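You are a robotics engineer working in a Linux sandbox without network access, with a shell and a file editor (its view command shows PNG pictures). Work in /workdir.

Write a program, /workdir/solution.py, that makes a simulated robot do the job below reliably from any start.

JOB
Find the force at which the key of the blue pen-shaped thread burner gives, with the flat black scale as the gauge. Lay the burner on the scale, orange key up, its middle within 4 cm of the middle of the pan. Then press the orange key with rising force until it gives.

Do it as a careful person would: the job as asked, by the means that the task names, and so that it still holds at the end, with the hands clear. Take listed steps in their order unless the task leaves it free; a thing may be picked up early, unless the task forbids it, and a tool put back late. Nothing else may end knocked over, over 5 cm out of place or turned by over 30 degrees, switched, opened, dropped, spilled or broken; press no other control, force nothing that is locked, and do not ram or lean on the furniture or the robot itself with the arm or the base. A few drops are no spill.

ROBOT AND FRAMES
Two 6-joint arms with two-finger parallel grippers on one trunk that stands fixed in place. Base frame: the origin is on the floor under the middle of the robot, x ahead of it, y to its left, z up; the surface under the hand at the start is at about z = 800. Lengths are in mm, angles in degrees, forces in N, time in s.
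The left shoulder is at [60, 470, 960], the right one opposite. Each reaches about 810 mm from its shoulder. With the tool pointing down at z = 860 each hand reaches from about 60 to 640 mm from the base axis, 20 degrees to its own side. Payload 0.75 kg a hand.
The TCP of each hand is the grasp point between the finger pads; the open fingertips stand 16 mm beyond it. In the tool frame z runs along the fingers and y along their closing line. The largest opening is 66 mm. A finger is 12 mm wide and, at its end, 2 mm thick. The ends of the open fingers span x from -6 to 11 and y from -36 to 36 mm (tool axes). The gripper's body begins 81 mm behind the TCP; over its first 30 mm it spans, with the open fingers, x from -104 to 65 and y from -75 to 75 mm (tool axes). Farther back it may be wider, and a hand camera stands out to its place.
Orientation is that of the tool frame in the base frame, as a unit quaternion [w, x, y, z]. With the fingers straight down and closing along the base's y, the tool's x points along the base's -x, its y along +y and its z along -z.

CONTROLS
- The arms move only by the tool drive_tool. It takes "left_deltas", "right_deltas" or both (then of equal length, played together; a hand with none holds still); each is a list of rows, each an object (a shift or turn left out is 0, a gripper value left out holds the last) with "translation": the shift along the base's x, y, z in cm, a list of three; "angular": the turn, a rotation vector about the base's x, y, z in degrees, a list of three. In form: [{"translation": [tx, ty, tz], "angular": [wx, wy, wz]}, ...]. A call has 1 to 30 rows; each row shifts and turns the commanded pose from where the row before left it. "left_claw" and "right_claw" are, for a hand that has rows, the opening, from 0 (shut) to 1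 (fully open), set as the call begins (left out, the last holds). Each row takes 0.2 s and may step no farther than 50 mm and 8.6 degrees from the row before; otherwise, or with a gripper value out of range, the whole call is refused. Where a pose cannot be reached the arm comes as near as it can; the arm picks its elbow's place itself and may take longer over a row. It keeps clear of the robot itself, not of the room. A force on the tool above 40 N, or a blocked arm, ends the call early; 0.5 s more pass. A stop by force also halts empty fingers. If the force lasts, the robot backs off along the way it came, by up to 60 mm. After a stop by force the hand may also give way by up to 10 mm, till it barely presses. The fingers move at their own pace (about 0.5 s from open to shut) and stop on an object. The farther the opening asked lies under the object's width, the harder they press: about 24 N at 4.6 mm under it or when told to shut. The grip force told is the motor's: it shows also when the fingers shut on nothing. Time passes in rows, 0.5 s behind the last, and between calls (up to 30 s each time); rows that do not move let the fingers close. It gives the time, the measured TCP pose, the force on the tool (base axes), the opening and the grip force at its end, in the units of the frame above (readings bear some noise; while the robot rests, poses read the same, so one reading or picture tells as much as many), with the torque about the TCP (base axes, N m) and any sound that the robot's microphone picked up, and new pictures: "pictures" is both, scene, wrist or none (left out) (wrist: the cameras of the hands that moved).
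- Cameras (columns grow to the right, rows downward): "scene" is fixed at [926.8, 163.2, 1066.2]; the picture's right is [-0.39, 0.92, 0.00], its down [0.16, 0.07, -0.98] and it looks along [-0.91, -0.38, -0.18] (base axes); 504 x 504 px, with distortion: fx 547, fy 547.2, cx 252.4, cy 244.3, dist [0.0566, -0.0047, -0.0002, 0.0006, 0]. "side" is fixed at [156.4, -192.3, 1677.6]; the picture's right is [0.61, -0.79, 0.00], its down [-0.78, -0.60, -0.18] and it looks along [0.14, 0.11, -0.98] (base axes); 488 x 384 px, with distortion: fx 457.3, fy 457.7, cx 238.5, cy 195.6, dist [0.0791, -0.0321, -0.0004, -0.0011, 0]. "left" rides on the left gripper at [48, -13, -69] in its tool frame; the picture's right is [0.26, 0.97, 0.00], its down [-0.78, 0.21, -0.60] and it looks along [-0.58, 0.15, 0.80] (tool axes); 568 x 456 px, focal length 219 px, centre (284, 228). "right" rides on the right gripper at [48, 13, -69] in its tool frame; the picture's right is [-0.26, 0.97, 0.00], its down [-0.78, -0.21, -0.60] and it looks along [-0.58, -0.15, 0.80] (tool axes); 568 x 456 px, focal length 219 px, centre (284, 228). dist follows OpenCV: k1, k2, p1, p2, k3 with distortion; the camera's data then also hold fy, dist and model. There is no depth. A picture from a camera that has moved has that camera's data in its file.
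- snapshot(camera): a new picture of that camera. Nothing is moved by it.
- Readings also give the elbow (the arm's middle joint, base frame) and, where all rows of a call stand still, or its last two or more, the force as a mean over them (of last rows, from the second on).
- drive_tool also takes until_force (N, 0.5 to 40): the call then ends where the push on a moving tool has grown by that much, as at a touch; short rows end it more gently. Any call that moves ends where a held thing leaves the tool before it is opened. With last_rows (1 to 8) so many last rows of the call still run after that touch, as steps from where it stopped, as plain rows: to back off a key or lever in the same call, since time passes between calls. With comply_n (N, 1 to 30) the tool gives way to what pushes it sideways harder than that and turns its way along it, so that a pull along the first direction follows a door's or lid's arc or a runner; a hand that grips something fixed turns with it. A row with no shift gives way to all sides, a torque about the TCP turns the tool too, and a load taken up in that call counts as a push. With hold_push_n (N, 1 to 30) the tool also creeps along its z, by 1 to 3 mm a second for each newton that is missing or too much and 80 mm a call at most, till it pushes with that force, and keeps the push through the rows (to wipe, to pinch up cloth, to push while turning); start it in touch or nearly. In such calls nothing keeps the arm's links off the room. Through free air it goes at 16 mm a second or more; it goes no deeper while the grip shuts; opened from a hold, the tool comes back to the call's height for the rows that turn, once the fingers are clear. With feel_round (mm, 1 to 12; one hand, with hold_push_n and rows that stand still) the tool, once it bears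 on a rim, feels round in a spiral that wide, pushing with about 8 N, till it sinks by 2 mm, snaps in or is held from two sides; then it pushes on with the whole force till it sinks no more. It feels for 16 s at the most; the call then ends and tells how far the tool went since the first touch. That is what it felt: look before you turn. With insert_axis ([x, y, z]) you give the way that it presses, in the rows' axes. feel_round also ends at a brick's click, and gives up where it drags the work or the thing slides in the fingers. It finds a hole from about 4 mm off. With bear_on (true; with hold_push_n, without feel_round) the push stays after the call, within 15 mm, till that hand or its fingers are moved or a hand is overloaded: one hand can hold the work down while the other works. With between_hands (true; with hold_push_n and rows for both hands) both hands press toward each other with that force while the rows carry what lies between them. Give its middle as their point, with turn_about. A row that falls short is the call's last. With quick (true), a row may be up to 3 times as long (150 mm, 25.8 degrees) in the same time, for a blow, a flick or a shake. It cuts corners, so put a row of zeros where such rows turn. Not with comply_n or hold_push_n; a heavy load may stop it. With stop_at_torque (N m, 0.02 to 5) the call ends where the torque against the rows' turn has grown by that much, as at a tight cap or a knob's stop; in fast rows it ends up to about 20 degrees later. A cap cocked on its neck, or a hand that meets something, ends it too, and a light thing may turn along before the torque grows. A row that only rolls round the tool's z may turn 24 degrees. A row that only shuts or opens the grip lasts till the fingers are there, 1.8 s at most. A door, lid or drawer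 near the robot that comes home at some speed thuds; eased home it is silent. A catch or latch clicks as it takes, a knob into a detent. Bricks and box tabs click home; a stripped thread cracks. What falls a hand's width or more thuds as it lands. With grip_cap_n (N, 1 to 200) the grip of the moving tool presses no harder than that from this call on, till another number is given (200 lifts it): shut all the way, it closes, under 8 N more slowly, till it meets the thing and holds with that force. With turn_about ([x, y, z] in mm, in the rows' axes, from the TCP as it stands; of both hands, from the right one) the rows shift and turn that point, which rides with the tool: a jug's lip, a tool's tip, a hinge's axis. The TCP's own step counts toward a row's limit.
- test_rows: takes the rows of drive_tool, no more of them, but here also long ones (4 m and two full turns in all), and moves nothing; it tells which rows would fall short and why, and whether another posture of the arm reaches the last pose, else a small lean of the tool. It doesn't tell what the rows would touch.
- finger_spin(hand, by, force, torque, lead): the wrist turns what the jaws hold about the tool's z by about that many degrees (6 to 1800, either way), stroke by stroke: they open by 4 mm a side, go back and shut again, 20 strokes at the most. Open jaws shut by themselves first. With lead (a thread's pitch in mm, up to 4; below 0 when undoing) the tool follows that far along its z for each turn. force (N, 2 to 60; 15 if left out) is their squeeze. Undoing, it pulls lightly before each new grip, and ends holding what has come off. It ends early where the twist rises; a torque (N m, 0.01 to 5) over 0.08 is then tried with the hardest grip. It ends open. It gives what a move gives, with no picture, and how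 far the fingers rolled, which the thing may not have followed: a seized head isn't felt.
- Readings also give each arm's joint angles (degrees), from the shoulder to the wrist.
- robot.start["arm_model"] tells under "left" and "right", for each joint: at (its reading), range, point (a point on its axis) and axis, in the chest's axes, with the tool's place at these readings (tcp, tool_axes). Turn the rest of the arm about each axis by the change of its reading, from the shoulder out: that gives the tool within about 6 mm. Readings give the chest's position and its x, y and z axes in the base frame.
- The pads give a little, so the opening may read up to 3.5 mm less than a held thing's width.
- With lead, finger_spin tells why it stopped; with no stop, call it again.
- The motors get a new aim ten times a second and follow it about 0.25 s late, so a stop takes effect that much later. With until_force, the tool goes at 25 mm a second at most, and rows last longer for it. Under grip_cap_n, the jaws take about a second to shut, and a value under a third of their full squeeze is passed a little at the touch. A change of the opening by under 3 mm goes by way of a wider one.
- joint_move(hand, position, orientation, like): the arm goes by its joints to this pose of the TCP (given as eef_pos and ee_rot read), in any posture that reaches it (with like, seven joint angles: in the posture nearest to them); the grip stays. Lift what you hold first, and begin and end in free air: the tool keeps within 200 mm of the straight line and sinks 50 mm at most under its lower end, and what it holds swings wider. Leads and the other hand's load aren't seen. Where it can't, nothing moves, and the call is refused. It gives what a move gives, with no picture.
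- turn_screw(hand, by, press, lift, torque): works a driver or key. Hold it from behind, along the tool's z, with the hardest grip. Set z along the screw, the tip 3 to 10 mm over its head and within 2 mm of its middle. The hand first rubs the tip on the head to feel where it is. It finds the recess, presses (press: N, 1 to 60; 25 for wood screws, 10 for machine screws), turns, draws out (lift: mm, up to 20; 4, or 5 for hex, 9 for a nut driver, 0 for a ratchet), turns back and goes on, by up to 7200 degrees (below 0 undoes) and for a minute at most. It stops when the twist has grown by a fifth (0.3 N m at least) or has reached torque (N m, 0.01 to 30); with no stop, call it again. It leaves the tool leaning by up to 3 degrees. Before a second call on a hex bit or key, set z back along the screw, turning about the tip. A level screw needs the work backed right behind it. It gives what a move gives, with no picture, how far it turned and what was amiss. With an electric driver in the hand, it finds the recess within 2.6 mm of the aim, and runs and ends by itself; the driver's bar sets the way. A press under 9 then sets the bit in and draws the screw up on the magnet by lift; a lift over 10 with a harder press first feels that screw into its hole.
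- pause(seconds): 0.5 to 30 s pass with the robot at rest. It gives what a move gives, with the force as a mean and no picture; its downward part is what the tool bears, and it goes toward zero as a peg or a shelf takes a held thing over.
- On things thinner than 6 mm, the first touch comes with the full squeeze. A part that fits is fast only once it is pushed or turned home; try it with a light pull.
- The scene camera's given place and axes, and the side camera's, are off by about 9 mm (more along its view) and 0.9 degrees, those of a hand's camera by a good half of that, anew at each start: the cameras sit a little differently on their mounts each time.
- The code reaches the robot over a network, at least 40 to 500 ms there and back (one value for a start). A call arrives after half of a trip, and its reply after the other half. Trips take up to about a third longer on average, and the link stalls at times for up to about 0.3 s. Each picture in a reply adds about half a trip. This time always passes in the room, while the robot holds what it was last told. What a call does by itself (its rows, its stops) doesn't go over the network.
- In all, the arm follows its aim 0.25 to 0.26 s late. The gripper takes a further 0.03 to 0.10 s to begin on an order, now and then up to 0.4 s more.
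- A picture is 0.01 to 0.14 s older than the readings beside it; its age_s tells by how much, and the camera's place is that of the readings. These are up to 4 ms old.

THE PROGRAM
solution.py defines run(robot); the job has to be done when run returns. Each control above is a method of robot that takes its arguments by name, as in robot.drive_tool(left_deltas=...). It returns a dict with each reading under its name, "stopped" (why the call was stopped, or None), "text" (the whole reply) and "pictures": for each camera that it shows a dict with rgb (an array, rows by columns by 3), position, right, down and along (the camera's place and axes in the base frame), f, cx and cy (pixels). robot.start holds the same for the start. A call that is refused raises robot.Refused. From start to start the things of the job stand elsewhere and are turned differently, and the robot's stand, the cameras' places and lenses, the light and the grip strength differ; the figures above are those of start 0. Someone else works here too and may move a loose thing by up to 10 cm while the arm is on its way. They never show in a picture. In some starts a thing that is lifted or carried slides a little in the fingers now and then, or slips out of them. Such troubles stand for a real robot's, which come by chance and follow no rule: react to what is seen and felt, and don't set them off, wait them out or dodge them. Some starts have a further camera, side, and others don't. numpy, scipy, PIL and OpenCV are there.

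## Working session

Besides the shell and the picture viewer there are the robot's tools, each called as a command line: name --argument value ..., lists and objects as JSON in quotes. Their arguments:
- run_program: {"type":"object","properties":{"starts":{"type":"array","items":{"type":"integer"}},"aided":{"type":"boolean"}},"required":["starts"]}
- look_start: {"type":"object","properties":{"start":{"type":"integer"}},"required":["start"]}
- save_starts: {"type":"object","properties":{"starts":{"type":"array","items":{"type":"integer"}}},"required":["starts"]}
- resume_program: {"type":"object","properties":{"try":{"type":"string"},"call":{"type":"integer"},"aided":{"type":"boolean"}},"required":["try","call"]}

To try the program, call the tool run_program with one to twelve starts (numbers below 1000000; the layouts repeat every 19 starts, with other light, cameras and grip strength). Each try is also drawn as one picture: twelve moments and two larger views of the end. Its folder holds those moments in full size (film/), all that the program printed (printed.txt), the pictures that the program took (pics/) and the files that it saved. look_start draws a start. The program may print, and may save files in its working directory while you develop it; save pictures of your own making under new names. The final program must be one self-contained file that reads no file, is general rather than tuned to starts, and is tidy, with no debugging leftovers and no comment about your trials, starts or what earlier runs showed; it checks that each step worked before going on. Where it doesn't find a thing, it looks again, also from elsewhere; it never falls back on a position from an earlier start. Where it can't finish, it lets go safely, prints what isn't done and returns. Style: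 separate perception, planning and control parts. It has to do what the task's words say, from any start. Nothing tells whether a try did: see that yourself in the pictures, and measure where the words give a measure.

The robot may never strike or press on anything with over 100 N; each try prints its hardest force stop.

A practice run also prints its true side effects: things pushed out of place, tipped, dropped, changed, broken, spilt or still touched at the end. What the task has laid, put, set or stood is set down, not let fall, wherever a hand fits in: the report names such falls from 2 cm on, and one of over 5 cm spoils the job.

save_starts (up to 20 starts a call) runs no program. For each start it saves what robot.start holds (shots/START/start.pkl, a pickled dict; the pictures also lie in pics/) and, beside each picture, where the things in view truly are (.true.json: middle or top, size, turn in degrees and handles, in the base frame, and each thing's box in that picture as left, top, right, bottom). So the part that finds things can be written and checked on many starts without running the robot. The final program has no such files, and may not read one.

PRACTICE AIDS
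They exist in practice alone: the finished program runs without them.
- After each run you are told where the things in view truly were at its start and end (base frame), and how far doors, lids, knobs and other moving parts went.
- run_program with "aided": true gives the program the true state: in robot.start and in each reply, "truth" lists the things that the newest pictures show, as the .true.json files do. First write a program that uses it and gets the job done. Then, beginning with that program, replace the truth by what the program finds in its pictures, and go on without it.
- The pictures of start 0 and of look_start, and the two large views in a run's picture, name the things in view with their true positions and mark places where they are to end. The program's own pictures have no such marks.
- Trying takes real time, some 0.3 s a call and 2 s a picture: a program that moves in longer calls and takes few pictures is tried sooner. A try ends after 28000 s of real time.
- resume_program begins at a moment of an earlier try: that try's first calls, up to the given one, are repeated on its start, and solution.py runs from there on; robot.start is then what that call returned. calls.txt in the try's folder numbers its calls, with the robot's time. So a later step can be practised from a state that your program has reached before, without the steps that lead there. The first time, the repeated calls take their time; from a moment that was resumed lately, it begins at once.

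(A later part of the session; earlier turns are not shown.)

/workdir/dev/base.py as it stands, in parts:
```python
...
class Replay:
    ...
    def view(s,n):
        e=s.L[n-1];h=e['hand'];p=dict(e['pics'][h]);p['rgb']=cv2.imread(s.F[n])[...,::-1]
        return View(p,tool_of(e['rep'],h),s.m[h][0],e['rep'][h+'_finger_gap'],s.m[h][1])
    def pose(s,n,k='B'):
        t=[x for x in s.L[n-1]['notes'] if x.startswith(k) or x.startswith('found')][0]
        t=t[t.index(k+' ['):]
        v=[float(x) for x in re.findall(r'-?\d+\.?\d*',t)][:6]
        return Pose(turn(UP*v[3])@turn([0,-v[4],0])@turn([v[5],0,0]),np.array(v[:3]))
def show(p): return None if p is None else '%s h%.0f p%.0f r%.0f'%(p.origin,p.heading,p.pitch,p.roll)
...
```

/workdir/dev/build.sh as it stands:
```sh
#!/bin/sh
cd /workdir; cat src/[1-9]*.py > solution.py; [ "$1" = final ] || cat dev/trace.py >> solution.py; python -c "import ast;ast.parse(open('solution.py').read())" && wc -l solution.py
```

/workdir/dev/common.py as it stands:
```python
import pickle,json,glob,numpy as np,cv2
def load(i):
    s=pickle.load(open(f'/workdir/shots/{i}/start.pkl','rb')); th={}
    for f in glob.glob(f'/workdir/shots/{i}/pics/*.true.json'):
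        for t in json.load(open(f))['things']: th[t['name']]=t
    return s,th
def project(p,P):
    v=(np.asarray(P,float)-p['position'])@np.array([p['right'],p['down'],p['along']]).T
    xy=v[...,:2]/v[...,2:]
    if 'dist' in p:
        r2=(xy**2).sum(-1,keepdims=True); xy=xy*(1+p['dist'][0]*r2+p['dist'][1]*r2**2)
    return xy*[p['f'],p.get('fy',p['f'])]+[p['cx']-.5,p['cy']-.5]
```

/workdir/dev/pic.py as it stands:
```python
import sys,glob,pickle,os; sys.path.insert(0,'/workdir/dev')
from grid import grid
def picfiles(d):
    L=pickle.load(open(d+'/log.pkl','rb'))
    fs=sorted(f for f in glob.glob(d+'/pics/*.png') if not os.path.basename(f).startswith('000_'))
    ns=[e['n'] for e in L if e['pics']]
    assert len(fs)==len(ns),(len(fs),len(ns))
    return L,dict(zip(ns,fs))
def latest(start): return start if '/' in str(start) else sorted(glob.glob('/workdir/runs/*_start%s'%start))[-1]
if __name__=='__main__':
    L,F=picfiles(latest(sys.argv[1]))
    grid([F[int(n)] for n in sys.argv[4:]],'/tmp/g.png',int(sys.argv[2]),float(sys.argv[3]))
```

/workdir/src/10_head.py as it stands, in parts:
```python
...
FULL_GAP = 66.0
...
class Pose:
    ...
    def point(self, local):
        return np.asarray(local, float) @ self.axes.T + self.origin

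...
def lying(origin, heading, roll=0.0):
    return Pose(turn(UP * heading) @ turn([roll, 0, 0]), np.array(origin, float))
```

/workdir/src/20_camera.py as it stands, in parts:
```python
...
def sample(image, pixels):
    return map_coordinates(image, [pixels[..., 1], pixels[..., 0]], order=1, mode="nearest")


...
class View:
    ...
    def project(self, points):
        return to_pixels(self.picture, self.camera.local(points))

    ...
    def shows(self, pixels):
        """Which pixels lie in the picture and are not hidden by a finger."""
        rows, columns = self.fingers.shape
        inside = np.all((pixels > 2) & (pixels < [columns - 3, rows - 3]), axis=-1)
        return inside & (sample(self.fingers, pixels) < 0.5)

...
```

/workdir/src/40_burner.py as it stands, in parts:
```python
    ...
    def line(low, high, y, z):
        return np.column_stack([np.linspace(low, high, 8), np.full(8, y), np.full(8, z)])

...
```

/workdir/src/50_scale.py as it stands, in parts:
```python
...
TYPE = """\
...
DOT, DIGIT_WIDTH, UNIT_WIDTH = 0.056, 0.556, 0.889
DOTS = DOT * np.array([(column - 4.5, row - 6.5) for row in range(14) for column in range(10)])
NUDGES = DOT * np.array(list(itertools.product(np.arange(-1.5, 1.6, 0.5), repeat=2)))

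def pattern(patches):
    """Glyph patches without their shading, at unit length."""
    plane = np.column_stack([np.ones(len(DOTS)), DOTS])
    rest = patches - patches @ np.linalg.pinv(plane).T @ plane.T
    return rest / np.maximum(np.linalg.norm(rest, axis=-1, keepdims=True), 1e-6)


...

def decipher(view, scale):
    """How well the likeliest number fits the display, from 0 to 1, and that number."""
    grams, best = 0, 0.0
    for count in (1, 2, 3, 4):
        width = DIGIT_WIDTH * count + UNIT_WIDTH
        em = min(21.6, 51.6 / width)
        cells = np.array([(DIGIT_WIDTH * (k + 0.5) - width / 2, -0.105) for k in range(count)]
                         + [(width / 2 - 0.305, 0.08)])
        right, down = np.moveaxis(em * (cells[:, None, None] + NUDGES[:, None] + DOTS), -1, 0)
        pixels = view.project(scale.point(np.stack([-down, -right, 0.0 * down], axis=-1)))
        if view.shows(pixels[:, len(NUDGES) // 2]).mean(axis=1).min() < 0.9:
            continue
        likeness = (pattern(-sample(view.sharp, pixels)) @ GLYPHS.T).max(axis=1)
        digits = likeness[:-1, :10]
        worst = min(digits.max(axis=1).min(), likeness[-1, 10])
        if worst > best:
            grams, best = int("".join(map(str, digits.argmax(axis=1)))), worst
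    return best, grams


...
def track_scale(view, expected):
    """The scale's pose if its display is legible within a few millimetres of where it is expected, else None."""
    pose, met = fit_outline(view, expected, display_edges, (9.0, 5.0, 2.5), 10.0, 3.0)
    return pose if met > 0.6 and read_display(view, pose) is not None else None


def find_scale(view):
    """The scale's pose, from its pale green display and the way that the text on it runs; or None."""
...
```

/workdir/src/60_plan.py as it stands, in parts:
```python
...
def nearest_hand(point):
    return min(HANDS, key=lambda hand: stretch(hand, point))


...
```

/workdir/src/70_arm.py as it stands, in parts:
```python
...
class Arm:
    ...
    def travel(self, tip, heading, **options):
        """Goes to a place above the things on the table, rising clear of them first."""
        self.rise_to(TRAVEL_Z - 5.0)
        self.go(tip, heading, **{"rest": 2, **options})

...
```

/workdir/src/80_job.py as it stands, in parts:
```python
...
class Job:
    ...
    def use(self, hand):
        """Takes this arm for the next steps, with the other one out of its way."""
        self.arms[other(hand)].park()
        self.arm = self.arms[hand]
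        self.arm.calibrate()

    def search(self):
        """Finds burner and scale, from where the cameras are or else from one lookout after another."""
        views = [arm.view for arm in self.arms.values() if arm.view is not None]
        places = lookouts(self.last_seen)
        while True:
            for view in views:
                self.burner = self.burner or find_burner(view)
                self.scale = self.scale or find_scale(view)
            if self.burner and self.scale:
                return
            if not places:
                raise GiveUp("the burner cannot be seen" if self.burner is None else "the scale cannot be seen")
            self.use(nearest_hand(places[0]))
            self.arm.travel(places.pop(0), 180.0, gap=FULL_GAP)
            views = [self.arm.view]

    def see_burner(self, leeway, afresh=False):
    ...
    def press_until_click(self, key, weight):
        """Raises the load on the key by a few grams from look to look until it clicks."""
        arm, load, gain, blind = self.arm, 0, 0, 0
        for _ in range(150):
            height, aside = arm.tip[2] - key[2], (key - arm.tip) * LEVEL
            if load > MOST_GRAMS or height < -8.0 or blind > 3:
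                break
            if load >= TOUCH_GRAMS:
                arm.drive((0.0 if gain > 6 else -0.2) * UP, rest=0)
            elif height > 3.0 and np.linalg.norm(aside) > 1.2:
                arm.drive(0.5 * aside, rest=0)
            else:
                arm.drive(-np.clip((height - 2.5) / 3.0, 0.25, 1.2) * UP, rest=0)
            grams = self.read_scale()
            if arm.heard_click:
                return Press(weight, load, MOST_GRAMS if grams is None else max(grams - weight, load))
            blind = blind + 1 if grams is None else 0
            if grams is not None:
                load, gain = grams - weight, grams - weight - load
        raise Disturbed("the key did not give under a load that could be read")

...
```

```bash
cd /workdir; cp src/50_scale.py /tmp/50_old.py; python - <<'E'
p='src/50_scale.py'; s=open(p).read()
old=s[s.index('def pattern(patches):'):s.index('def decipher(')]
new='''def glyph_patches():
    ink = np.array([[[".+#".index(dot) for dot in word] for word in line.split()] for line in TYPE.splitlines()], float)
    return gaussian_filter(ink.swapaxes(0, 1), (0.0, 0.6, 0.6)).reshape(11, -1)


GLYPHS = glyph_patches()


def pattern(patches, shown):
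    """The dots of glyph patches that are in view, without their shading and at unit length."""
    plane, patches = np.column_stack([np.ones(len(DOTS)), DOTS])[shown], patches[:, shown]
    rest = patches - patches @ np.linalg.pinv(plane).T @ plane.T
    return rest / np.maximum(np.linalg.norm(rest, axis=-1, keepdims=True), 1e-6)


'''
s=s.replace(old,new)
s=s.replace('''        if view.shows(pixels[:, len(NUDGES) // 2]).mean(axis=1).min() < 0.9:
            continue
        likeness = (pattern(-sample(view.sharp, pixels)) @ GLYPHS.T).max(axis=1)
''','''        shown = view.shows(pixels[:, len(NUDGES) // 2])
        if shown[:-1].mean(axis=1).min() < 0.9 or shown[-1].mean() < 0.35:
            continue
        likeness = np.array([(pattern(-sample(view.sharp, cell), dots) @ pattern(GLYPHS, dots).T).max(axis=0)
                             for cell, dots in zip(pixels, shown)])
''')
open(p,'w').write(s)
p='src/80_job.py'; s=open(p).read()
s=s.replace('for _ in range(150):','for _ in range(250):')
s=s.replace('''            self.use(nearest_hand(places[0]))
            self.arm.travel(places.pop(0), 180.0, gap=FULL_GAP)
            views = [self.arm.view]
''','''            place, views = places.pop(0), []
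            with suppress(Disturbed):
                self.use(nearest_hand(place))
                self.arm.travel(place, 180.0, gap=FULL_GAP)
                views = [self.arm.view]
''')
open(p,'w').write(s)
E
cat > dev/r6.py <<'E'
from base import *
import multiprocessing as mp
def one(d):
    R=Replay(d); out=[]; k=0; flip=0
    for e in R.L:
        n=e['n']
        S=[x for x in e['notes'] if x.startswith('S ')]
        if not S or n not in R.F: continue
        m=re.search(r'(\d\.\d\d)=(\d+)',S[-1]); ol,og=float(m[1]),int(m[2])
        if ol>0.8 and og in(0,48) and n%6: continue
        v=R.view(n); sc=find_scale(v) or track_scale(v,R.pose(n,'S')) or R.pose(n,'S')
        l,g=decipher(v,sc); k+=1
        flip=max(flip,decipher(v,sc@lying([0,0,0],180.))[0])
        if (l>0.8)!=(ol>0.8) or (l>0.8 and g!=og): out.append((n,ol,og,round(l,2),g))
    return d[-11:],k,round(flip,2),out
with mp.Pool(8) as P:
    for r in P.imap(one,sorted(glob.glob('/workdir/runs/01[2456]*'))): print(*r)
E
cd dev; nproc; time python r6.py 2>&1 | cut -c1-250
```

```text
2
012_start57 28 0.53 []
012_start58 32 0.62 [(48, 0.36, 4, np.float64(0.91), 195), (49, 0.27, 10, np.float64(0.9), 433), (50, 0.35, 8, np.float64(0.89), 1083)]
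012_start59 54 0.57 []
012_start60 22 0.54 []
012_start61 30 0.69 []
012_start62 27 0.71 []
012_start63 26 0.49 []
012_start64 28 0.66 [(40, 0.34, 88, np.float64(0.92), 209), (41, 0.33, 10, np.float64(0.93), 410), (42, 0.3, 1, np.float64(0.93), 512)]
012_start65 26 0.63 []
012_start66 23 0.72 []
012_start67 33 0.52 []
012_start68 30 0.67 [(39, 0.9, 293, np.float64(0.37), 21)]
014_start69 49 0.51 []
014_start70 55 0.51 []
014_start73 41 0.66 []
014_start74 34 0 []
015_start71 76 0.65 [(173, 0.47, 1101, np.float64(0.94), 188)]
015_start74 52 0.51 []
015_start78 94 0.61 [(44, 0.0, 0, np.float64(0.87), 0), (45, 0.0, 0, np.float64(0.88), 0), (46, 0.0, 0, np.float64(0.87), 0), (47, 0.0, 0, np.float64(0.87), 0), (48, 0.0, 0, np.float64(0.89), 0), (49, 0.0, 0, np.float64(0.87), 8), (95, 0.3, 62, np.fl
015_start79 57 0.55 [(49, 0.0, 0, np.float64(0.89), 0), (50, 0.0, 0, np.float64(0.9), 0), (51, 0.0, 0, np.float64(0.92), 0), (52, 0.0, 0, np.float64(0.9), 0)]
016_start80 25 0.68 []
016_start81 0 0 []
016_start82 88 0.6 [(116, 0.35, 8, np.float64(0.92), 188), (196, 0.37, 1101, np.float64(0.92), 189), (197, 0.39, 1181, np.float64(0.93), 195)]
016_start83 44 0.71 []
016_start84 61 0.52 []
016_start85 21 0.68 []
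016_start86 25 0.71 []
016_start87 54 0.64 [(36, 0.0, 0, np.float64(0.9), 48)]
016_start88 29 0.67 []
016_start89 26 0.71 []
real	1m21.755s
user	2m28.710s
sys	0m1.900s
```

```bash
cd /workdir/dev; cat > /tmp/c.py <<'E'
import sys; sys.path.insert(0,'/workdir/dev')
from base import *
R=Replay('/workdir/runs/012_start68')
for n in (38,39,40):
    v=R.view(n); print(n,R.L[n-1]['by'],R.L[n-1]['notes'],show(find_scale(v)),decipher(v,R.pose(n,'S')))
    sc=R.pose(n,'S')
    width=DIGIT_WIDTH*3+UNIT_WIDTH; em=min(21.6,51.6/width)
    cells=np.array([(DIGIT_WIDTH*(k+.5)-width/2,-.105) for k in range(3)]+[(width/2-.305,.08)])
    right,down=np.moveaxis(em*(cells[:,None]+DOTS),-1,0); px=v.project(sc.point(np.stack([-down,-right,0*down],-1)))
    print(v.shows(px).mean(1).round(2).tolist())
E
python /tmp/c.py
```

```text
38 set_down<move_burner<next_step ['H [16.4  0.1 -5.5] h0 p4 r-1 u28.1', 'S [322.5  31.4 819.4] h2 p-0 r4 0.90=0'] [322.7  31.5 819.4] h2 p-0 r4 (np.float64(0.8960372908360132), 0)
[0.96, 1.0, 1.0, 1.0]
39 set_down<move_burner<next_step ['H [16.4  0.2 -5.8] h0 p3 r-1 u26.6', 'S [323.   31.3 819.5] h2 p-0 r4 0.90=293'] None (np.float64(0.3680074358420478), 21)
[0.89, 1.0, 1.0, 1.0]Traceback (most recent call last):
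  File "/tmp/c.py", line 5, in <module>
    v=R.view(n); print(n,R.L[n-1]['by'],R.L[n-1]['notes'],show(find_scale(v)),decipher(v,R.pose(n,'S')))
  File "/workdir/dev/base.py", line 23, in view
    e=s.L[n-1];h=e['hand'];p=dict(e['pics'][h]);p['rgb']=cv2.imread(s.F[n])[...,::-1]
                                  ~~~~~~~~~^^^
KeyError: 'left'
```

```bash
cd /workdir; dev/build.sh
```

```text
1437 solution.py
```

run_program --starts '[81,82,90,91,92,93,94,95]'

```text
start 81: the program ran to its end; ended at 138 s after 97 calls; force stops 0; side effects: none; picture: runs/017_start81/film.png
truly, at the start (base frame, mm): thread burner middle [310.0, -100.0, 809.0], turned -142.0 degrees; tea scale pan top [325.0, 50.0, 818.0], turned -90.0 degrees; thread burner key middle [298.0, -109.0, 821.0], slid to -0.0 (shut 0.0, open 2.0); pencil middle [387.0, -190.0, 804.0], turned -90.0 degrees; tea scale middle [307.0, 50.0, 809.0], turned -90.0 degrees; fifth tassel lock tip middle [538.0, -141.0, 840.0], turned to 0.0 degrees (shut -80.0, open 80.0); fourth tassel lock tip middle [539.0, -134.0, 842.0], turned to 0.0 degrees (shut -80.0, open 80.0); third tassel lock tip middle [536.0, -126.0, 842.0], turned to 0.1 degrees (shut -80.0, open 80.0); second tassel lock tip middle [537.0, -119.0, 843.0], turned to 0.1 degrees (shut -80.0, open 80.0); first tassel lock tip middle [535.0, -111.0, 841.0], turned to 1.1 degrees (shut -80.0, open 80.0); fifth tassel lock middle [568.0, -141.0, 857.0], turned to -0.1 degrees (shut -80.0, open 80.0); fourth tassel lock middle [568.0, -137.0, 858.0], turned to -0.1 degrees (shut -80.0, open 80.0); third tassel lock middle [568.0, -132.0, 858.0], turned to -0.1 degrees (shut -80.0, open 80.0); second tassel lock middle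 [569.0, -128.0, 858.0], turned to -0.1 degrees (shut -80.0, open 80.0); first tassel lock middle [569.0, -123.0, 857.0], turned to -0.1 degrees (shut -80.0, open 80.0); tea scale tare button middle [221.0, -5.0, 819.0], slid to -0.0 (shut 0.0, open 2.0)
truly, at the end (base frame, mm): thread burner middle [318.0, 58.0, 827.0], turned 91.0 degrees; tea scale pan top [325.0, 50.0, 818.0], turned -90.0 degrees; thread burner key middle [318.0, 73.0, 839.0], slid to -0.0 (shut 0.0, open 2.0); pencil middle [387.0, -190.0, 804.0], turned -90.0 degrees; filigree pendant middle [542.0, -476.0, 801.0], turned -52.0 degrees; craft drawer middle [417.0, -450.0, 694.0], slid to 0.0 (shut 0.0, open 320.0); tea cloth middle [563.0, 332.0, 803.0], its own corners [[485.0, 421.0, 804.0], [479.0, 254.0, 803.0], [637.0, 246.0, 803.0], [642.0, 413.0, 803.0]], 100% lying open; yellow paper sheet middle [585.0, -470.0, 800.0], its own corners [[480.0, -322.0, 801.0], [480.0, -619.0, 800.0], [690.0, -619.0, 800.0], [690.0, -322.0, 800.0]], 100% lying open; tea spoon middle [560.0, 480.0, 807.0], turned -4.0 degrees; burgundy satin cord middle [592.0, -478.0, 802.0]; fifth tassel lock tip middle [538.0, -141.0, 840.0], turned to 0.0 degrees (shut -80.0, open 80.0); fourth tassel lock tip middle [539.0, -134.0, 842.0], turned to 0.0 degrees (shut -80.0, open 80.0); third tassel lock tip middle [536.0, -126.0, 842.0], turned to 0.1 degrees (shut -80.0, open 80.0); tea scale middle [307.0, 50.0, 809.0], turned -90.0 degrees; fifth tassel lock middle [568.0, -141.0, 857.0], turned to -0.1 degrees (shut -80.0, open 80.0); second tassel lock tip middle [537.0, -119.0, 843.0], turned to 0.1 degrees (shut -80.0, open 80.0)
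truly, parts that move: thread burner key slides from 0 (shut) to 2 (open) mm: -0 at the start, -0 to 1.9 on the way, -0 at the end; fifth tassel lock tip turns from -80 (shut) to 80 (open) degrees: 0 at the start, 0 to 0 on the way, 0 at the end; fourth tassel lock tip turns from -80 (shut) to 80 (open) degrees: 0 at the start, 0 to 0 on the way, 0 at the end; third tassel lock tip turns from -80 (shut) to 80 (open) degrees: 0.1 at the start, 0.1 to 0.1 on the way, 0.1 at the end; second tassel lock tip turns from -80 (shut) to 80 (open) degrees: 0.1 at the start, 0.1 to 0.1 on the way, 0.1 at the end; first tassel lock tip turns from -80 (shut) to 80 (open) degrees: 1.1 at the start, 1.1 to 1.1 on the way, 1.1 at the end; fifth tassel lock turns from -80 (shut) to 80 (open) degrees: -0.1 at the start, -0.1 to -0.1 on the way, -0.1 at the end; fourth tassel lock turns from -80 (shut) to 80 (open) degrees: -0.1 at the start, -0.1 to -0.1 on the way, -0.1 at the end
Looking again, as the burner does not lie as it did.
The key gives at about 1.44 N: between 143 g and 151 g on the scale, on top of the burner's own 48 g.

start 82: the program ran to its end; ended at 155 s after 125 calls; force stops 0; side effects: none; picture: runs/017_start82/film.png
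truly, at the start (base frame, mm): thread burner middle [279.0, -251.0, 809.0], turned -49.0 degrees; tea scale pan top [368.0, -11.0, 818.0], turned -90.0 degrees; thread burner key middle [289.0, -262.0, 821.0], slid to -0.0 (shut 0.0, open 2.0); tea scale tare button middle [264.0, -66.0, 819.0], slid to -0.0 (shut 0.0, open 2.0); tea scale middle [350.0, -11.0, 809.0], turned -90.0 degrees; first tassel lock tip middle [535.0, -61.0, 841.0], turned to 1.1 degrees (shut -80.0, open 80.0); third tassel lock tip middle [536.0, -76.0, 842.0], turned to 0.1 degrees (shut -80.0, open 80.0); second tassel lock tip middle [537.0, -69.0, 843.0], turned to 0.1 degrees (shut -80.0, open 80.0); fourth tassel lock tip middle [539.0, -83.0, 842.0], turned to 0.0 degrees (shut -80.0, open 80.0); fifth tassel lock tip middle [538.0, -91.0, 840.0], turned to 0.0 degrees (shut -80.0, open 80.0); pencil middle [430.0, -251.0, 804.0], turned -90.0 degrees; filigree pendant middle [543.0, -426.0, 801.0], turned -52.0 degrees; third tassel lock middle [568.0, -82.0, 858.0], turned to -0.1 degrees (shut -80.0, open 80.0); second tassel lock middle [569.0, -77.0, 858.0], turned to -0.1 degrees (shut -80.0, open 80.0); first tassel lock middle [569.0, -73.0, 857.0], turned to -0.1 degrees (shut -80.0, open 80.0); fourth tassel lock middle [568.0, -87.0, 858.0], turned to -0.1 degrees (shut -80.0, open 80.0)
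truly, at the end (base frame, mm): thread burner middle [361.0, -5.0, 827.0], turned 91.0 degrees; tea scale pan top [368.0, -11.0, 818.0], turned -90.0 degrees; thread burner key middle [361.0, 9.0, 839.0], slid to -0.0 (shut 0.0, open 2.0); pencil middle [430.0, -251.0, 804.0], turned -90.0 degrees; filigree pendant middle [543.0, -426.0, 801.0], turned -52.0 degrees; tea cloth middle [563.0, 382.0, 803.0], its own corners [[485.0, 471.0, 804.0], [479.0, 304.0, 803.0], [637.0, 296.0, 803.0], [642.0, 464.0, 803.0]], 100% lying open; yellow paper sheet middle [585.0, -420.0, 800.0], its own corners [[480.0, -272.0, 801.0], [480.0, -568.0, 800.0], [690.0, -568.0, 800.0], [690.0, -272.0, 800.0]], 100% lying open; burgundy satin cord middle [592.0, -428.0, 802.0]; tea scale tare button middle [264.0, -66.0, 819.0], slid to -0.0 (shut 0.0, open 2.0); fifth tassel lock tip middle [538.0, -91.0, 840.0], turned to 0.0 degrees (shut -80.0, open 80.0); fourth tassel lock tip middle [539.0, -83.0, 842.0], turned to 0.0 degrees (shut -80.0, open 80.0); third tassel lock tip middle [536.0, -76.0, 842.0], turned to 0.1 degrees (shut -80.0, open 80.0); fifth tassel lock middle [568.0, -91.0, 857.0], turned to -0.1 degrees (shut -80.0, open 80.0); tea scale middle [350.0, -11.0, 809.0], turned -90.0 degrees; fourth tassel lock middle [568.0, -87.0, 858.0], turned to -0.1 degrees (shut -80.0, open 80.0); second tassel lock tip middle [537.0, -69.0, 843.0], turned to 0.1 degrees (shut -80.0, open 80.0)
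truly, parts that move: thread burner key slides from 0 (shut) to 2 (open) mm: -0 at the start, -0 to 2 on the way, -0 at the end; tea scale tare button slides from 0 (shut) to 2 (open) mm: -0 at the start, -0 to -0 on the way, -0 at the end; first tassel lock tip turns from -80 (shut) to 80 (open) degrees: 1.1 at the start, 1.1 to 1.1 on the way, 1.1 at the end; third tassel lock tip turns from -80 (shut) to 80 (open) degrees: 0.1 at the start, 0.1 to 0.1 on the way, 0.1 at the end; second tassel lock tip turns from -80 (shut) to 80 (open) degrees: 0.1 at the start, 0.1 to 0.1 on the way, 0.1 at the end; fourth tassel lock tip turns from -80 (shut) to 80 (open) degrees: 0 at the start, 0 to 0 on the way, 0 at the end; fifth tassel lock tip turns from -80 (shut) to 80 (open) degrees: 0 at the start, 0 to 0 on the way, 0 at the end; third tassel lock turns from -80 (shut) to 80 (open) degrees: -0.1 at the start, -0.1 to -0.1 on the way, -0.1 at the end
The key gives at about 1.41 N: between 141 g and 147 g on the scale, on top of the burner's own 48 g.

start 90: the program ran to its end; ended at 183 s after 105 calls; force stops 0; side effects: none; picture: runs/017_start90/film.png
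truly, at the start (base frame, mm): thread burner middle [255.0, -118.0, 809.0], turned 128.0 degrees; tea scale pan top [368.0, 88.0, 818.0], turned -90.0 degrees; thread burner key middle [246.0, -106.0, 821.0], slid to -0.0 (shut 0.0, open 2.0); tea scale middle [350.0, 88.0, 809.0], turned -90.0 degrees; tea scale tare button middle [264.0, 33.0, 819.0], slid to -0.0 (shut 0.0, open 2.0); tea cup middle [610.0, 45.0, 866.0], turned -90.0 degrees; pencil middle [430.0, -152.0, 804.0], turned -90.0 degrees; fifth tassel lock tip middle [538.0, -141.0, 840.0], turned to 0.0 degrees (shut -80.0, open 80.0); fourth tassel lock tip middle [539.0, -134.0, 842.0], turned to 0.0 degrees (shut -80.0, open 80.0); third tassel lock tip middle [536.0, -126.0, 842.0], turned to 0.1 degrees (shut -80.0, open 80.0); first tassel lock tip middle [535.0, -111.0, 841.0], turned to 1.1 degrees (shut -80.0, open 80.0); second tassel lock tip middle [537.0, -119.0, 843.0], turned to 0.1 degrees (shut -80.0, open 80.0); fifth tassel lock middle [568.0, -141.0, 857.0], turned to -0.1 degrees (shut -80.0, open 80.0); fourth tassel lock middle [568.0, -137.0, 858.0], turned to -0.1 degrees (shut -80.0, open 80.0); third tassel lock middle [568.0, -132.0, 858.0], turned to -0.1 degrees (shut -80.0, open 80.0); second tassel lock middle [569.0, -128.0, 858.0], turned to -0.1 degrees (shut -80.0, open 80.0)
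truly, at the end (base frame, mm): thread burner middle [363.0, 87.0, 827.0], turned -90.0 degrees; tea scale pan top [368.0, 88.0, 818.0], turned -90.0 degrees; thread burner key middle [363.0, 72.0, 839.0], slid to -0.0 (shut 0.0, open 2.0); filigree pendant middle [542.0, -476.0, 801.0], turned -52.0 degrees; tea cloth middle [563.0, 332.0, 803.0], its own corners [[485.0, 421.0, 804.0], [479.0, 254.0, 803.0], [637.0, 246.0, 803.0], [642.0, 413.0, 803.0]], 100% lying open; tea drawer middle [418.0, 350.0, 694.0], slid to 0.0 (shut 0.0, open 320.0); pencil middle [430.0, -152.0, 804.0], turned -90.0 degrees; craft drawer middle [417.0, -450.0, 694.0], slid to 0.0 (shut 0.0, open 320.0); tea spoon middle [560.0, 480.0, 807.0], turned -4.0 degrees; tea scale middle [350.0, 88.0, 809.0], turned -90.0 degrees; yellow paper sheet middle [585.0, -470.0, 800.0], its own corners [[480.0, -322.0, 801.0], [480.0, -619.0, 800.0], [690.0, -619.0, 800.0], [690.0, -322.0, 800.0]], 100% lying open; burgundy satin cord middle [592.0, -478.0, 802.0]; fifth tassel lock tip middle [538.0, -141.0, 840.0], turned to 0.0 degrees (shut -80.0, open 80.0); fourth tassel lock tip middle [539.0, -134.0, 842.0], turned to 0.0 degrees (shut -80.0, open 80.0); third tassel lock tip middle [536.0, -126.0, 842.0], turned to 0.1 degrees (shut -80.0, open 80.0); fifth tassel lock middle [568.0, -141.0, 857.0], turned to -0.1 degrees (shut -80.0, open 80.0)
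truly, parts that move: thread burner key slides from 0 (shut) to 2 (open) mm: -0 at the start, -0 to 1.8 on the way, -0 at the end; tea scale tare button slides from 0 (shut) to 2 (open) mm: -0 at the start, -0 to -0 on the way, -0 at the end; fifth tassel lock tip turns from -80 (shut) to 80 (open) degrees: 0 at the start, 0 to 0 on the way, 0 at the end; fourth tassel lock tip turns from -80 (shut) to 80 (open) degrees: 0 at the start, 0 to 0 on the way, 0 at the end; third tassel lock tip turns from -80 (shut) to 80 (open) degrees: 0.1 at the start, 0.1 to 0.1 on the way, 0.1 at the end; first tassel lock tip turns from -80 (shut) to 80 (open) degrees: 1.1 at the start, 1.1 to 1.1 on the way, 1.1 at the end; second tassel lock tip turns from -80 (shut) to 80 (open) degrees: 0.1 at the start, 0.1 to 0.1 on the way, 0.1 at the end; fifth tassel lock turns from -80 (shut) to 80 (open) degrees: -0.1 at the start, -0.1 to -0.1 on the way, -0.1 at the end
The key gives at about 1.42 N: between 141 g and 149 g on the scale, on top of the burner's own 48 g.

start 91: the program ran to its end; ended at 150 s after 103 calls; force stops 0; side effects: none; picture: runs/017_start91/film.png
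truly, at the start (base frame, mm): thread burner middle [314.0, -88.0, 809.0], turned 9.0 degrees; tea scale pan top [368.0, 220.0, 818.0], turned -90.0 degrees; thread burner key middle [329.0, -85.0, 821.0], slid to -0.0 (shut 0.0, open 2.0); pencil middle [430.0, -20.0, 804.0], turned -90.0 degrees; tea scale tare button middle [264.0, 165.0, 819.0], slid to -0.0 (shut 0.0, open 2.0); tea scale middle [350.0, 220.0, 809.0], turned -90.0 degrees; fifth tassel lock tip middle [538.0, -41.0, 840.0], turned to 0.0 degrees (shut -80.0, open 80.0); fourth tassel lock tip middle [539.0, -33.0, 842.0], turned to 0.0 degrees (shut -80.0, open 80.0); third tassel lock tip middle [536.0, -26.0, 842.0], turned to 0.1 degrees (shut -80.0, open 80.0); second tassel lock tip middle [537.0, -19.0, 843.0], turned to 0.1 degrees (shut -80.0, open 80.0); first tassel lock tip middle [535.0, -11.0, 841.0], turned to 1.1 degrees (shut -80.0, open 80.0); fifth tassel lock middle [568.0, -41.0, 857.0], turned to -0.1 degrees (shut -80.0, open 80.0); fourth tassel lock middle [568.0, -37.0, 858.0], turned to -0.1 degrees (shut -80.0, open 80.0); third tassel lock middle [568.0, -32.0, 858.0], turned to -0.1 degrees (shut -80.0, open 80.0); second tassel lock middle [569.0, -27.0, 858.0], turned to -0.1 degrees (shut -80.0, open 80.0); first tassel lock middle [569.0, -23.0, 857.0], turned to -0.1 degrees (shut -80.0, open 80.0)
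truly, at the end (base frame, mm): thread burner middle [360.0, 220.0, 827.0], turned -91.0 degrees; tea scale pan top [368.0, 220.0, 818.0], turned -90.0 degrees; thread burner key middle [360.0, 205.0, 839.0], slid to -0.0 (shut 0.0, open 2.0); tea scale middle [350.0, 220.0, 809.0], turned -90.0 degrees; tea scale tare button middle [264.0, 165.0, 819.0], slid to -0.0 (shut 0.0, open 2.0); filigree pendant middle [543.0, -376.0, 801.0], turned -52.0 degrees; tea cloth middle [563.0, 432.0, 803.0], its own corners [[485.0, 521.0, 804.0], [479.0, 354.0, 803.0], [637.0, 346.0, 803.0], [642.0, 514.0, 803.0]], 100% lying open; yellow paper sheet middle [585.0, -370.0, 800.0], its own corners [[480.0, -222.0, 801.0], [480.0, -518.0, 800.0], [690.0, -518.0, 800.0], [690.0, -222.0, 800.0]], 100% lying open; burgundy satin cord middle [592.0, -378.0, 802.0]; tea spoon middle [560.0, 580.0, 807.0], turned -4.0 degrees; tea cup middle [610.0, 145.0, 866.0], turned -90.0 degrees
truly, parts that move: thread burner key slides from 0 (shut) to 2 (open) mm: -0 at the start, -0 to 2 on the way, -0 at the end; tea scale tare button slides from 0 (shut) to 2 (open) mm: -0 at the start, -0 to -0 on the way, -0 at the end; fifth tassel lock tip turns from -80 (shut) to 80 (open) degrees: 0 at the start, 0 to 0 on the way, 0 at the end; fourth tassel lock tip turns from -80 (shut) to 80 (open) degrees: 0 at the start, 0 to 0 on the way, 0 at the end; third tassel lock tip turns from -80 (shut) to 80 (open) degrees: 0.1 at the start, 0.1 to 0.1 on the way, 0.1 at the end; second tassel lock tip turns from -80 (shut) to 80 (open) degrees: 0.1 at the start, 0.1 to 0.1 on the way, 0.1 at the end; first tassel lock tip turns from -80 (shut) to 80 (open) degrees: 1.1 at the start, 1.1 to 1.1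 on the way, 1.1 at the end; fifth tassel lock turns from -80 (shut) to 80 (open) degrees: -0.1 at the start, -0.1 to -0.1 on the way, -0.1 at the end
The key gives at about 1.45 N: between 143 g and 153 g on the scale, on top of the burner's own 48 g.

start 92: the program ran to its end; ended at 155 s after 92 calls; force stops 0; side effects: none; picture: runs/017_start92/film.png
truly, at the start (base frame, mm): thread burner middle [345.0, -133.0, 809.0], turned 36.0 degrees; tea scale pan top [366.0, 50.0, 818.0], turned -90.0 degrees; thread burner key middle [357.0, -125.0, 821.0], slid to -0.0 (shut 0.0, open 2.0); tea scale tare button middle [262.0, -5.0, 819.0], slid to -0.0 (shut 0.0, open 2.0); tea scale middle [348.0, 50.0, 809.0], turned -90.0 degrees; pencil middle [428.0, -190.0, 804.0], turned -90.0 degrees; third tassel lock tip middle [586.0, -126.0, 842.0], turned to 0.1 degrees (shut -80.0, open 80.0); fifth tassel lock tip middle [588.0, -141.0, 840.0], turned to 0.0 degrees (shut -80.0, open 80.0); fourth tassel lock tip middle [589.0, -134.0, 842.0], turned to 0.0 degrees (shut -80.0, open 80.0); second tassel lock tip middle [587.0, -119.0, 843.0], turned to 0.1 degrees (shut -80.0, open 80.0); first tassel lock tip middle [585.0, -111.0, 841.0], turned to 1.1 degrees (shut -80.0, open 80.0); fifth tassel lock middle [618.0, -141.0, 857.0], turned to -0.1 degrees (shut -80.0, open 80.0); fourth tassel lock middle [618.0, -137.0, 858.0], turned to -0.1 degrees (shut -80.0, open 80.0); third tassel lock middle [618.0, -132.0, 858.0], turned to -0.1 degrees (shut -80.0, open 80.0); second tassel lock middle [619.0, -128.0, 858.0], turned to -0.1 degrees (shut -80.0, open 80.0); first tassel lock middle [619.0, -123.0, 857.0], turned to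 -0.1 degrees (shut -80.0, open 80.0)
truly, at the end (base frame, mm): thread burner middle [363.0, 51.0, 827.0], turned -90.0 degrees; tea scale pan top [366.0, 50.0, 818.0], turned -90.0 degrees; thread burner key middle [363.0, 36.0, 839.0], slid to -0.0 (shut 0.0, open 2.0); pencil middle [428.0, -190.0, 804.0], turned -90.0 degrees; filigree pendant middle [592.0, -476.0, 801.0], turned -52.0 degrees; tea cloth middle [613.0, 332.0, 803.0], its own corners [[535.0, 421.0, 804.0], [529.0, 254.0, 803.0], [687.0, 246.0, 803.0], [692.0, 413.0, 803.0]], 100% lying open; tea scale middle [348.0, 50.0, 809.0], turned -90.0 degrees; yellow paper sheet middle [635.0, -470.0, 800.0], its own corners [[530.0, -322.0, 801.0], [530.0, -619.0, 800.0], [740.0, -619.0, 800.0], [740.0, -322.0, 800.0]], 100% lying open; tea spoon middle [610.0, 480.0, 807.0], turned -4.0 degrees; burgundy satin cord middle [642.0, -478.0, 802.0]; fifth tassel lock tip middle [588.0, -141.0, 840.0], turned to 0.0 degrees (shut -80.0, open 80.0); fourth tassel lock tip middle [589.0, -134.0, 842.0], turned to 0.0 degrees (shut -80.0, open 80.0); third tassel lock tip middle [586.0, -126.0, 842.0], turned to 0.1 degrees (shut -80.0, open 80.0); tea scale tare button middle [262.0, -5.0, 819.0], slid to -0.0 (shut 0.0, open 2.0); second tassel lock tip middle [587.0, -119.0, 843.0], turned to 0.1 degrees (shut -80.0, open 80.0); fifth tassel lock middle [618.0, -141.0, 857.0], turned to -0.1 degrees (shut -80.0, open 80.0)
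truly, parts that move: thread burner key slides from 0 (shut) to 2 (open) mm: -0 at the start, -0 to 1.9 on the way, -0 at the end; tea scale tare button slides from 0 (shut) to 2 (open) mm: -0 at the start, -0 to -0 on the way, -0 at the end; third tassel lock tip turns from -80 (shut) to 80 (open) degrees: 0.1 at the start, 0.1 to 0.1 on the way, 0.1 at the end; fifth tassel lock tip turns from -80 (shut) to 80 (open) degrees: 0 at the start, 0 to 0 on the way, 0 at the end; fourth tassel lock tip turns from -80 (shut) to 80 (open) degrees: 0 at the start, 0 to 0 on the way, 0 at the end; second tassel lock tip turns from -80 (shut) to 80 (open) degrees: 0.1 at the start, 0.1 to 0.1 on the way, 0.1 at the end; first tassel lock tip turns from -80 (shut) to 80 (open) degrees: 1.1 at the start, 1.1 to 1.1 on the way, 1.1 at the end; fifth tassel lock turns from -80 (shut) to 80 (open) degrees: -0.1 at the start, -0.1 to -0.1 on the way, -0.1 at the end
The key gives at about 1.40 N: between 141 g and 145 g on the scale, on top of the burner's own 48 g.

start 93: the program ran to its end; ended at 146 s after 101 calls; force stops 0; side effects: none; picture: runs/017_start93/film.png
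truly, at the start (base frame, mm): thread burner middle [303.0, -91.0, 809.0], turned -122.0 degrees; tea scale pan top [368.0, 163.0, 818.0], turned -90.0 degrees; thread burner key middle [296.0, -104.0, 821.0], slid to -0.0 (shut 0.0, open 2.0); pencil middle [430.0, -77.0, 804.0], turned -90.0 degrees; tea scale middle [350.0, 163.0, 809.0], turned -90.0 degrees; tea scale tare button middle [264.0, 108.0, 819.0], slid to -0.0 (shut 0.0, open 2.0); fifth tassel lock tip middle [538.0, -91.0, 840.0], turned to 0.0 degrees (shut -80.0, open 80.0); third tassel lock tip middle [536.0, -76.0, 842.0], turned to 0.1 degrees (shut -80.0, open 80.0); fourth tassel lock tip middle [539.0, -84.0, 842.0], turned to 0.0 degrees (shut -80.0, open 80.0); second tassel lock tip middle [537.0, -69.0, 843.0], turned to 0.1 degrees (shut -80.0, open 80.0); first tassel lock tip middle [535.0, -61.0, 841.0], turned to 1.1 degrees (shut -80.0, open 80.0); fifth tassel lock middle [568.0, -91.0, 857.0], turned to -0.1 degrees (shut -80.0, open 80.0); fourth tassel lock middle [568.0, -87.0, 858.0], turned to -0.1 degrees (shut -80.0, open 80.0); third tassel lock middle [568.0, -82.0, 858.0], turned to -0.1 degrees (shut -80.0, open 80.0); second tassel lock middle [569.0, -78.0, 858.0], turned to -0.1 degrees (shut -80.0, open 80.0); first tassel lock middle [569.0, -73.0, 857.0], turned to -0.1 degrees (shut -80.0, open 80.0)
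truly, at the end (base frame, mm): thread burner middle [366.0, 157.0, 827.0], turned -92.0 degrees; tea scale pan top [368.0, 163.0, 818.0], turned -90.0 degrees; thread burner key middle [365.0, 143.0, 839.0], slid to -0.0 (shut 0.0, open 2.0); tea scale middle [350.0, 163.0, 809.0], turned -90.0 degrees; filigree pendant middle [542.0, -426.0, 801.0], turned -52.0 degrees; tea cloth middle [563.0, 382.0, 803.0], its own corners [[485.0, 471.0, 804.0], [479.0, 304.0, 803.0], [637.0, 296.0, 803.0], [642.0, 463.0, 803.0]], 100% lying open; tea scale tare button middle [264.0, 108.0, 819.0], slid to -0.0 (shut 0.0, open 2.0); craft drawer middle [417.0, -400.0, 694.0], slid to 0.0 (shut 0.0, open 320.0); yellow paper sheet middle [585.0, -420.0, 800.0], its own corners [[480.0, -272.0, 801.0], [480.0, -569.0, 800.0], [690.0, -569.0, 800.0], [690.0, -272.0, 800.0]], 100% lying open; burgundy satin cord middle [592.0, -428.0, 802.0]; tea spoon middle [560.0, 530.0, 807.0], turned -4.0 degrees; pencil middle [430.0, -77.0, 804.0], turned -90.0 degrees; fifth tassel lock tip middle [538.0, -91.0, 840.0], turned to 0.0 degrees (shut -80.0, open 80.0); fourth tassel lock tip middle [539.0, -84.0, 842.0], turned to 0.0 degrees (shut -80.0, open 80.0); third tassel lock tip middle [536.0, -76.0, 842.0], turned to 0.1 degrees (shut -80.0, open 80.0); fifth tassel lock middle [568.0, -91.0, 857.0], turned to -0.1 degrees (shut -80.0, open 80.0)
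truly, parts that move: thread burner key slides from 0 (shut) to 2 (open) mm: -0 at the start, -0 to 2 on the way, -0 at the end; tea scale tare button slides from 0 (shut) to 2 (open) mm: -0 at the start, -0 to -0 on the way, -0 at the end; fifth tassel lock tip turns from -80 (shut) to 80 (open) degrees: 0 at the start, 0 to 0 on the way, 0 at the end; third tassel lock tip turns from -80 (shut) to 80 (open) degrees: 0.1 at the start, 0.1 to 0.1 on the way, 0.1 at the end; fourth tassel lock tip turns from -80 (shut) to 80 (open) degrees: 0 at the start, 0 to 0 on the way, 0 at the end; second tassel lock tip turns from -80 (shut) to 80 (open) degrees: 0.1 at the start, 0.1 to 0.1 on the way, 0.1 at the end; first tassel lock tip turns from -80 (shut) to 80 (open) degrees: 1.1 at the start, 1.1 to 1.1 on the way, 1.1 at the end; fifth tassel lock turns from -80 (shut) to 80 (open) degrees: -0.1 at the start, -0.1 to -0.1 on the way, -0.1 at the end
The key gives at about 1.41 N: between 141 g and 146 g on the scale, on top of the burner's own 48 g.

start 94: the program ran to its end; ended at 105 s after 74 calls; force stops 0; side effects: none; picture: runs/017_start94/film.png
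truly, at the start (base frame, mm): thread burner middle [269.0, -214.0, 809.0], turned -102.0 degrees; tea scale pan top [368.0, -20.0, 818.0], turned -90.0 degrees; thread burner key middle [266.0, -229.0, 821.0], slid to -0.0 (shut 0.0, open 2.0); tea scale middle [350.0, -20.0, 809.0], turned -90.0 degrees; tea scale tare button middle [264.0, -75.0, 819.0], slid to -0.0 (shut 0.0, open 2.0); first tassel lock tip middle [535.0, -61.0, 841.0], turned to 1.1 degrees (shut -80.0, open 80.0); second tassel lock tip middle [537.0, -69.0, 843.0], turned to 0.1 degrees (shut -80.0, open 80.0); third tassel lock tip middle [536.0, -76.0, 842.0], turned to 0.1 degrees (shut -80.0, open 80.0); fourth tassel lock tip middle [539.0, -83.0, 842.0], turned to 0.0 degrees (shut -80.0, open 80.0); fifth tassel lock tip middle [538.0, -91.0, 840.0], turned to 0.0 degrees (shut -80.0, open 80.0); first tassel lock middle [569.0, -73.0, 857.0], turned to -0.1 degrees (shut -80.0, open 80.0); second tassel lock middle [569.0, -77.0, 858.0], turned to -0.1 degrees (shut -80.0, open 80.0); third tassel lock middle [568.0, -82.0, 858.0], turned to -0.1 degrees (shut -80.0, open 80.0); fourth tassel lock middle [568.0, -87.0, 858.0], turned to -0.1 degrees (shut -80.0, open 80.0); fifth tassel lock middle [568.0, -91.0, 857.0], turned to -0.1 degrees (shut -80.0, open 80.0); tassel middle [595.0, -89.0, 858.0], turned to 0.0 degrees (shut -70.0, open 70.0)
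truly, at the end (base frame, mm): thread burner middle [365.0, -25.0, 827.0], turned 91.0 degrees; tea scale pan top [368.0, -20.0, 818.0], turned -90.0 degrees; thread burner key middle [365.0, -11.0, 839.0], slid to -0.0 (shut 0.0, open 2.0); pencil middle [430.0, -260.0, 804.0], turned -90.0 degrees; filigree pendant middle [543.0, -426.0, 801.0], turned -52.0 degrees; tea cloth middle [563.0, 382.0, 803.0], its own corners [[485.0, 471.0, 804.0], [479.0, 304.0, 803.0], [637.0, 296.0, 803.0], [642.0, 464.0, 803.0]], 100% lying open; yellow paper sheet middle [585.0, -420.0, 800.0], its own corners [[480.0, -272.0, 801.0], [480.0, -568.0, 800.0], [690.0, -568.0, 800.0], [690.0, -272.0, 800.0]], 100% lying open; burgundy satin cord middle [592.0, -428.0, 802.0]; tea scale tare button middle [264.0, -75.0, 819.0], slid to -0.0 (shut 0.0, open 2.0); fifth tassel lock tip middle [538.0, -91.0, 840.0], turned to 0.0 degrees (shut -80.0, open 80.0); tea scale middle [350.0, -20.0, 809.0], turned -90.0 degrees; fourth tassel lock tip middle [539.0, -83.0, 842.0], turned to 0.0 degrees (shut -80.0, open 80.0); third tassel lock tip middle [536.0, -76.0, 842.0], turned to 0.1 degrees (shut -80.0, open 80.0); fifth tassel lock middle [568.0, -91.0, 857.0], turned to -0.1 degrees (shut -80.0, open 80.0); fourth tassel lock middle [568.0, -87.0, 858.0], turned to -0.1 degrees (shut -80.0, open 80.0); second tassel lock tip middle [537.0, -69.0, 843.0], turned to 0.1 degrees (shut -80.0, open 80.0)
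truly, parts that move: thread burner key slides from 0 (shut) to 2 (open) mm: -0 at the start, -0 to 2 on the way, -0 at the end; tea scale tare button slides from 0 (shut) to 2 (open) mm: -0 at the start, -0 to -0 on the way, -0 at the end; first tassel lock tip turns from -80 (shut) to 80 (open) degrees: 1.1 at the start, 1.1 to 1.1 on the way, 1.1 at the end; second tassel lock tip turns from -80 (shut) to 80 (open) degrees: 0.1 at the start, 0.1 to 0.1 on the way, 0.1 at the end; third tassel lock tip turns from -80 (shut) to 80 (open) degrees: 0.1 at the start, 0.1 to 0.1 on the way, 0.1 at the end; fourth tassel lock tip turns from -80 (shut) to 80 (open) degrees: 0 at the start, 0 to 0 on the way, 0 at the end; fifth tassel lock tip turns from -80 (shut) to 80 (open) degrees: 0 at the start, 0 to 0 on the way, 0 at the end; first tassel lock turns from -80 (shut) to 80 (open) degrees: -0.1 at the start, -0.1 to -0.1 on the way, -0.1 at the end
Looking again, as the burner does not lie as it did.
The key gives at about 1.44 N: between 143 g and 150 g on the scale, on top of the burner's own 48 g.

start 95: the program ran to its end; ended at 186 s after 103 calls; force stops 0; side effects: none; picture: runs/017_start95/film.png
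truly, at the start (base frame, mm): thread burner middle [331.0, -183.0, 809.0], turned -29.0 degrees; tea scale pan top [368.0, 52.0, 818.0], turned -90.0 degrees; thread burner key middle [344.0, -190.0, 821.0], slid to -0.0 (shut 0.0, open 2.0); tea scale middle [350.0, 52.0, 809.0], turned -90.0 degrees; tea scale tare button middle [264.0, -3.0, 819.0], slid to -0.0 (shut 0.0, open 2.0); first tassel lock tip middle [535.0, -61.0, 841.0], turned to 1.1 degrees (shut -80.0, open 80.0); second tassel lock tip middle [537.0, -69.0, 843.0], turned to 0.1 degrees (shut -80.0, open 80.0); third tassel lock tip middle [536.0, -76.0, 842.0], turned to 0.1 degrees (shut -80.0, open 80.0); fourth tassel lock tip middle [539.0, -84.0, 842.0], turned to 0.0 degrees (shut -80.0, open 80.0); fifth tassel lock tip middle [538.0, -91.0, 840.0], turned to 0.0 degrees (shut -80.0, open 80.0); first tassel lock middle [569.0, -73.0, 857.0], turned to -0.1 degrees (shut -80.0, open 80.0); second tassel lock middle [569.0, -78.0, 858.0], turned to -0.1 degrees (shut -80.0, open 80.0); third tassel lock middle [568.0, -82.0, 858.0], turned to -0.1 degrees (shut -80.0, open 80.0); fourth tassel lock middle [568.0, -87.0, 858.0], turned to -0.1 degrees (shut -80.0, open 80.0); fifth tassel lock middle [568.0, -91.0, 857.0], turned to -0.1 degrees (shut -80.0, open 80.0); pencil middle [430.0, -188.0, 804.0], turned -90.0 degrees
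truly, at the end (base frame, mm): thread burner middle [363.0, 48.0, 827.0], turned -91.0 degrees; tea scale pan top [368.0, 52.0, 818.0], turned -90.0 degrees; thread burner key middle [362.0, 34.0, 839.0], slid to -0.0 (shut 0.0, open 2.0); pencil middle [430.0, -188.0, 804.0], turned -90.0 degrees; filigree pendant middle [542.0, -426.0, 801.0], turned -52.0 degrees; craft drawer middle [417.0, -400.0, 694.0], slid to 0.0 (shut 0.0, open 320.0); tea cloth middle [563.0, 382.0, 803.0], its own corners [[485.0, 471.0, 804.0], [479.0, 304.0, 803.0], [637.0, 296.0, 803.0], [642.0, 463.0, 803.0]], 100% lying open; tea drawer middle [418.0, 400.0, 694.0], slid to 0.0 (shut 0.0, open 320.0); yellow paper sheet middle [585.0, -420.0, 800.0], its own corners [[480.0, -272.0, 801.0], [480.0, -569.0, 800.0], [690.0, -569.0, 800.0], [690.0, -272.0, 800.0]], 100% lying open; burgundy satin cord middle [592.0, -428.0, 802.0]; tea spoon middle [560.0, 530.0, 807.0], turned -4.0 degrees; tea scale middle [350.0, 52.0, 809.0], turned -90.0 degrees; fifth tassel lock tip middle [538.0, -91.0, 840.0], turned to 0.0 degrees (shut -80.0, open 80.0); fourth tassel lock tip middle [539.0, -84.0, 842.0], turned to 0.0 degrees (shut -80.0, open 80.0); third tassel lock tip middle [536.0, -76.0, 842.0], turned to 0.1 degrees (shut -80.0, open 80.0); tea scale tare button middle [264.0, -3.0, 819.0], slid to -0.0 (shut 0.0, open 2.0)
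truly, parts that move: thread burner key slides from 0 (shut) to 2 (open) mm: -0 at the start, -0 to 1.9 on the way, -0 at the end; tea scale tare button slides from 0 (shut) to 2 (open) mm: -0 at the start, -0 to -0 on the way, -0 at the end; first tassel lock tip turns from -80 (shut) to 80 (open) degrees: 1.1 at the start, 1.1 to 1.1 on the way, 1.1 at the end; second tassel lock tip turns from -80 (shut) to 80 (open) degrees: 0.1 at the start, 0.1 to 0.1 on the way, 0.1 at the end; third tassel lock tip turns from -80 (shut) to 80 (open) degrees: 0.1 at the start, 0.1 to 0.1 on the way, 0.1 at the end; fourth tassel lock tip turns from -80 (shut) to 80 (open) degrees: 0 at the start, 0 to 0 on the way, 0 at the end; fifth tassel lock tip turns from -80 (shut) to 80 (open) degrees: 0 at the start, 0 to 0 on the way, 0 at the end; first tassel lock turns from -80 (shut) to 80 (open) degrees: -0.1 at the start, -0.1 to -0.1 on the way, -0.1 at the end
Looking again, as the burner does not lie as it did.
The key gives at about 1.44 N: between 143 g and 151 g on the scale, on top of the burner's own 48 g.
```

```bash
cd /workdir; dev/build.sh final; awk 'length>120{print FILENAME": "FNR": "length}' solution.py; python -m pyflakes solution.py 2>&1 | head; python - <<'E'
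import ast,re,collections
s=open('/workdir/solution.py').read()
t=ast.parse(s)
names=set()
for n in ast.walk(t):
    if isinstance(n,(ast.FunctionDef,ast.ClassDef)): names.add(n.name)
    if isinstance(n,ast.Name) and isinstance(n.ctx,ast.Store): names.add(n.id)
    if isinstance(n,ast.Attribute) and isinstance(n.ctx,ast.Store): names.add(n.attr)
    if isinstance(n,ast.arg): names.add(n.arg)
    if isinstance(n,ast.alias): names.add(n.asname or n.name)
w=collections.Counter(re.findall(r'\w+',s))
print([n for n in names if w[n]<2])
E
grep -n -i -E "start|trial|debug|earlier|run " solution.py | cut -c1-150
```

```text
1393 solution.py
solution.py: 558: 123
python3.13: No module named pyflakes
['run', '__matmul__']
153:        for start, end, shares in ((root[0], tip[0], np.linspace(0.0, 0.92, 14)),
156:            points.append(start + shares[:, None] * (end - start))
157:            directions.append(np.tile(side * (end - start) / np.linalg.norm(end - start), (len(shares), 1)))
189:    def mount_of(trial):
190:        return nominal @ Pose(turn(trial[3:]), trial[:3])
197:        def misses(trial):
198:            return ((to_pixels(picture, mount_of(trial).local(points)) - edges) * normals).sum(axis=1)
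200:        error = least_squares(lambda trial: np.r_[weight * misses(trial) / 0.3, trial / spread],
351:    def pose_of(trial):
352:        return Pose(turn(trial[3:]) @ guess.axes, guess.origin + trial[:3])
364:        def misses(trial):
365:            return ((view.project(pose_of(trial).point(points)) - edges) * normals).sum(axis=1)
367:        change = least_squares(lambda trial: np.r_[weight * misses(trial) / max(0.8, reach / 3), trial / spread],
730:def twist_between(hand, start, start_heading, end, end_heading):
732:    swing = wrap(bearing(end - shoulder(hand)) - bearing(start - shoulder(hand)))
733:    now, then = wrist_angle(hand, start, start_heading), wrist_angle(hand, end, end_heading)
897:        self.take_in(robot.start)
904:        self.heard_click = any(line.startswith("heard") and "click" in line for line in reply["text"].splitlines())
```

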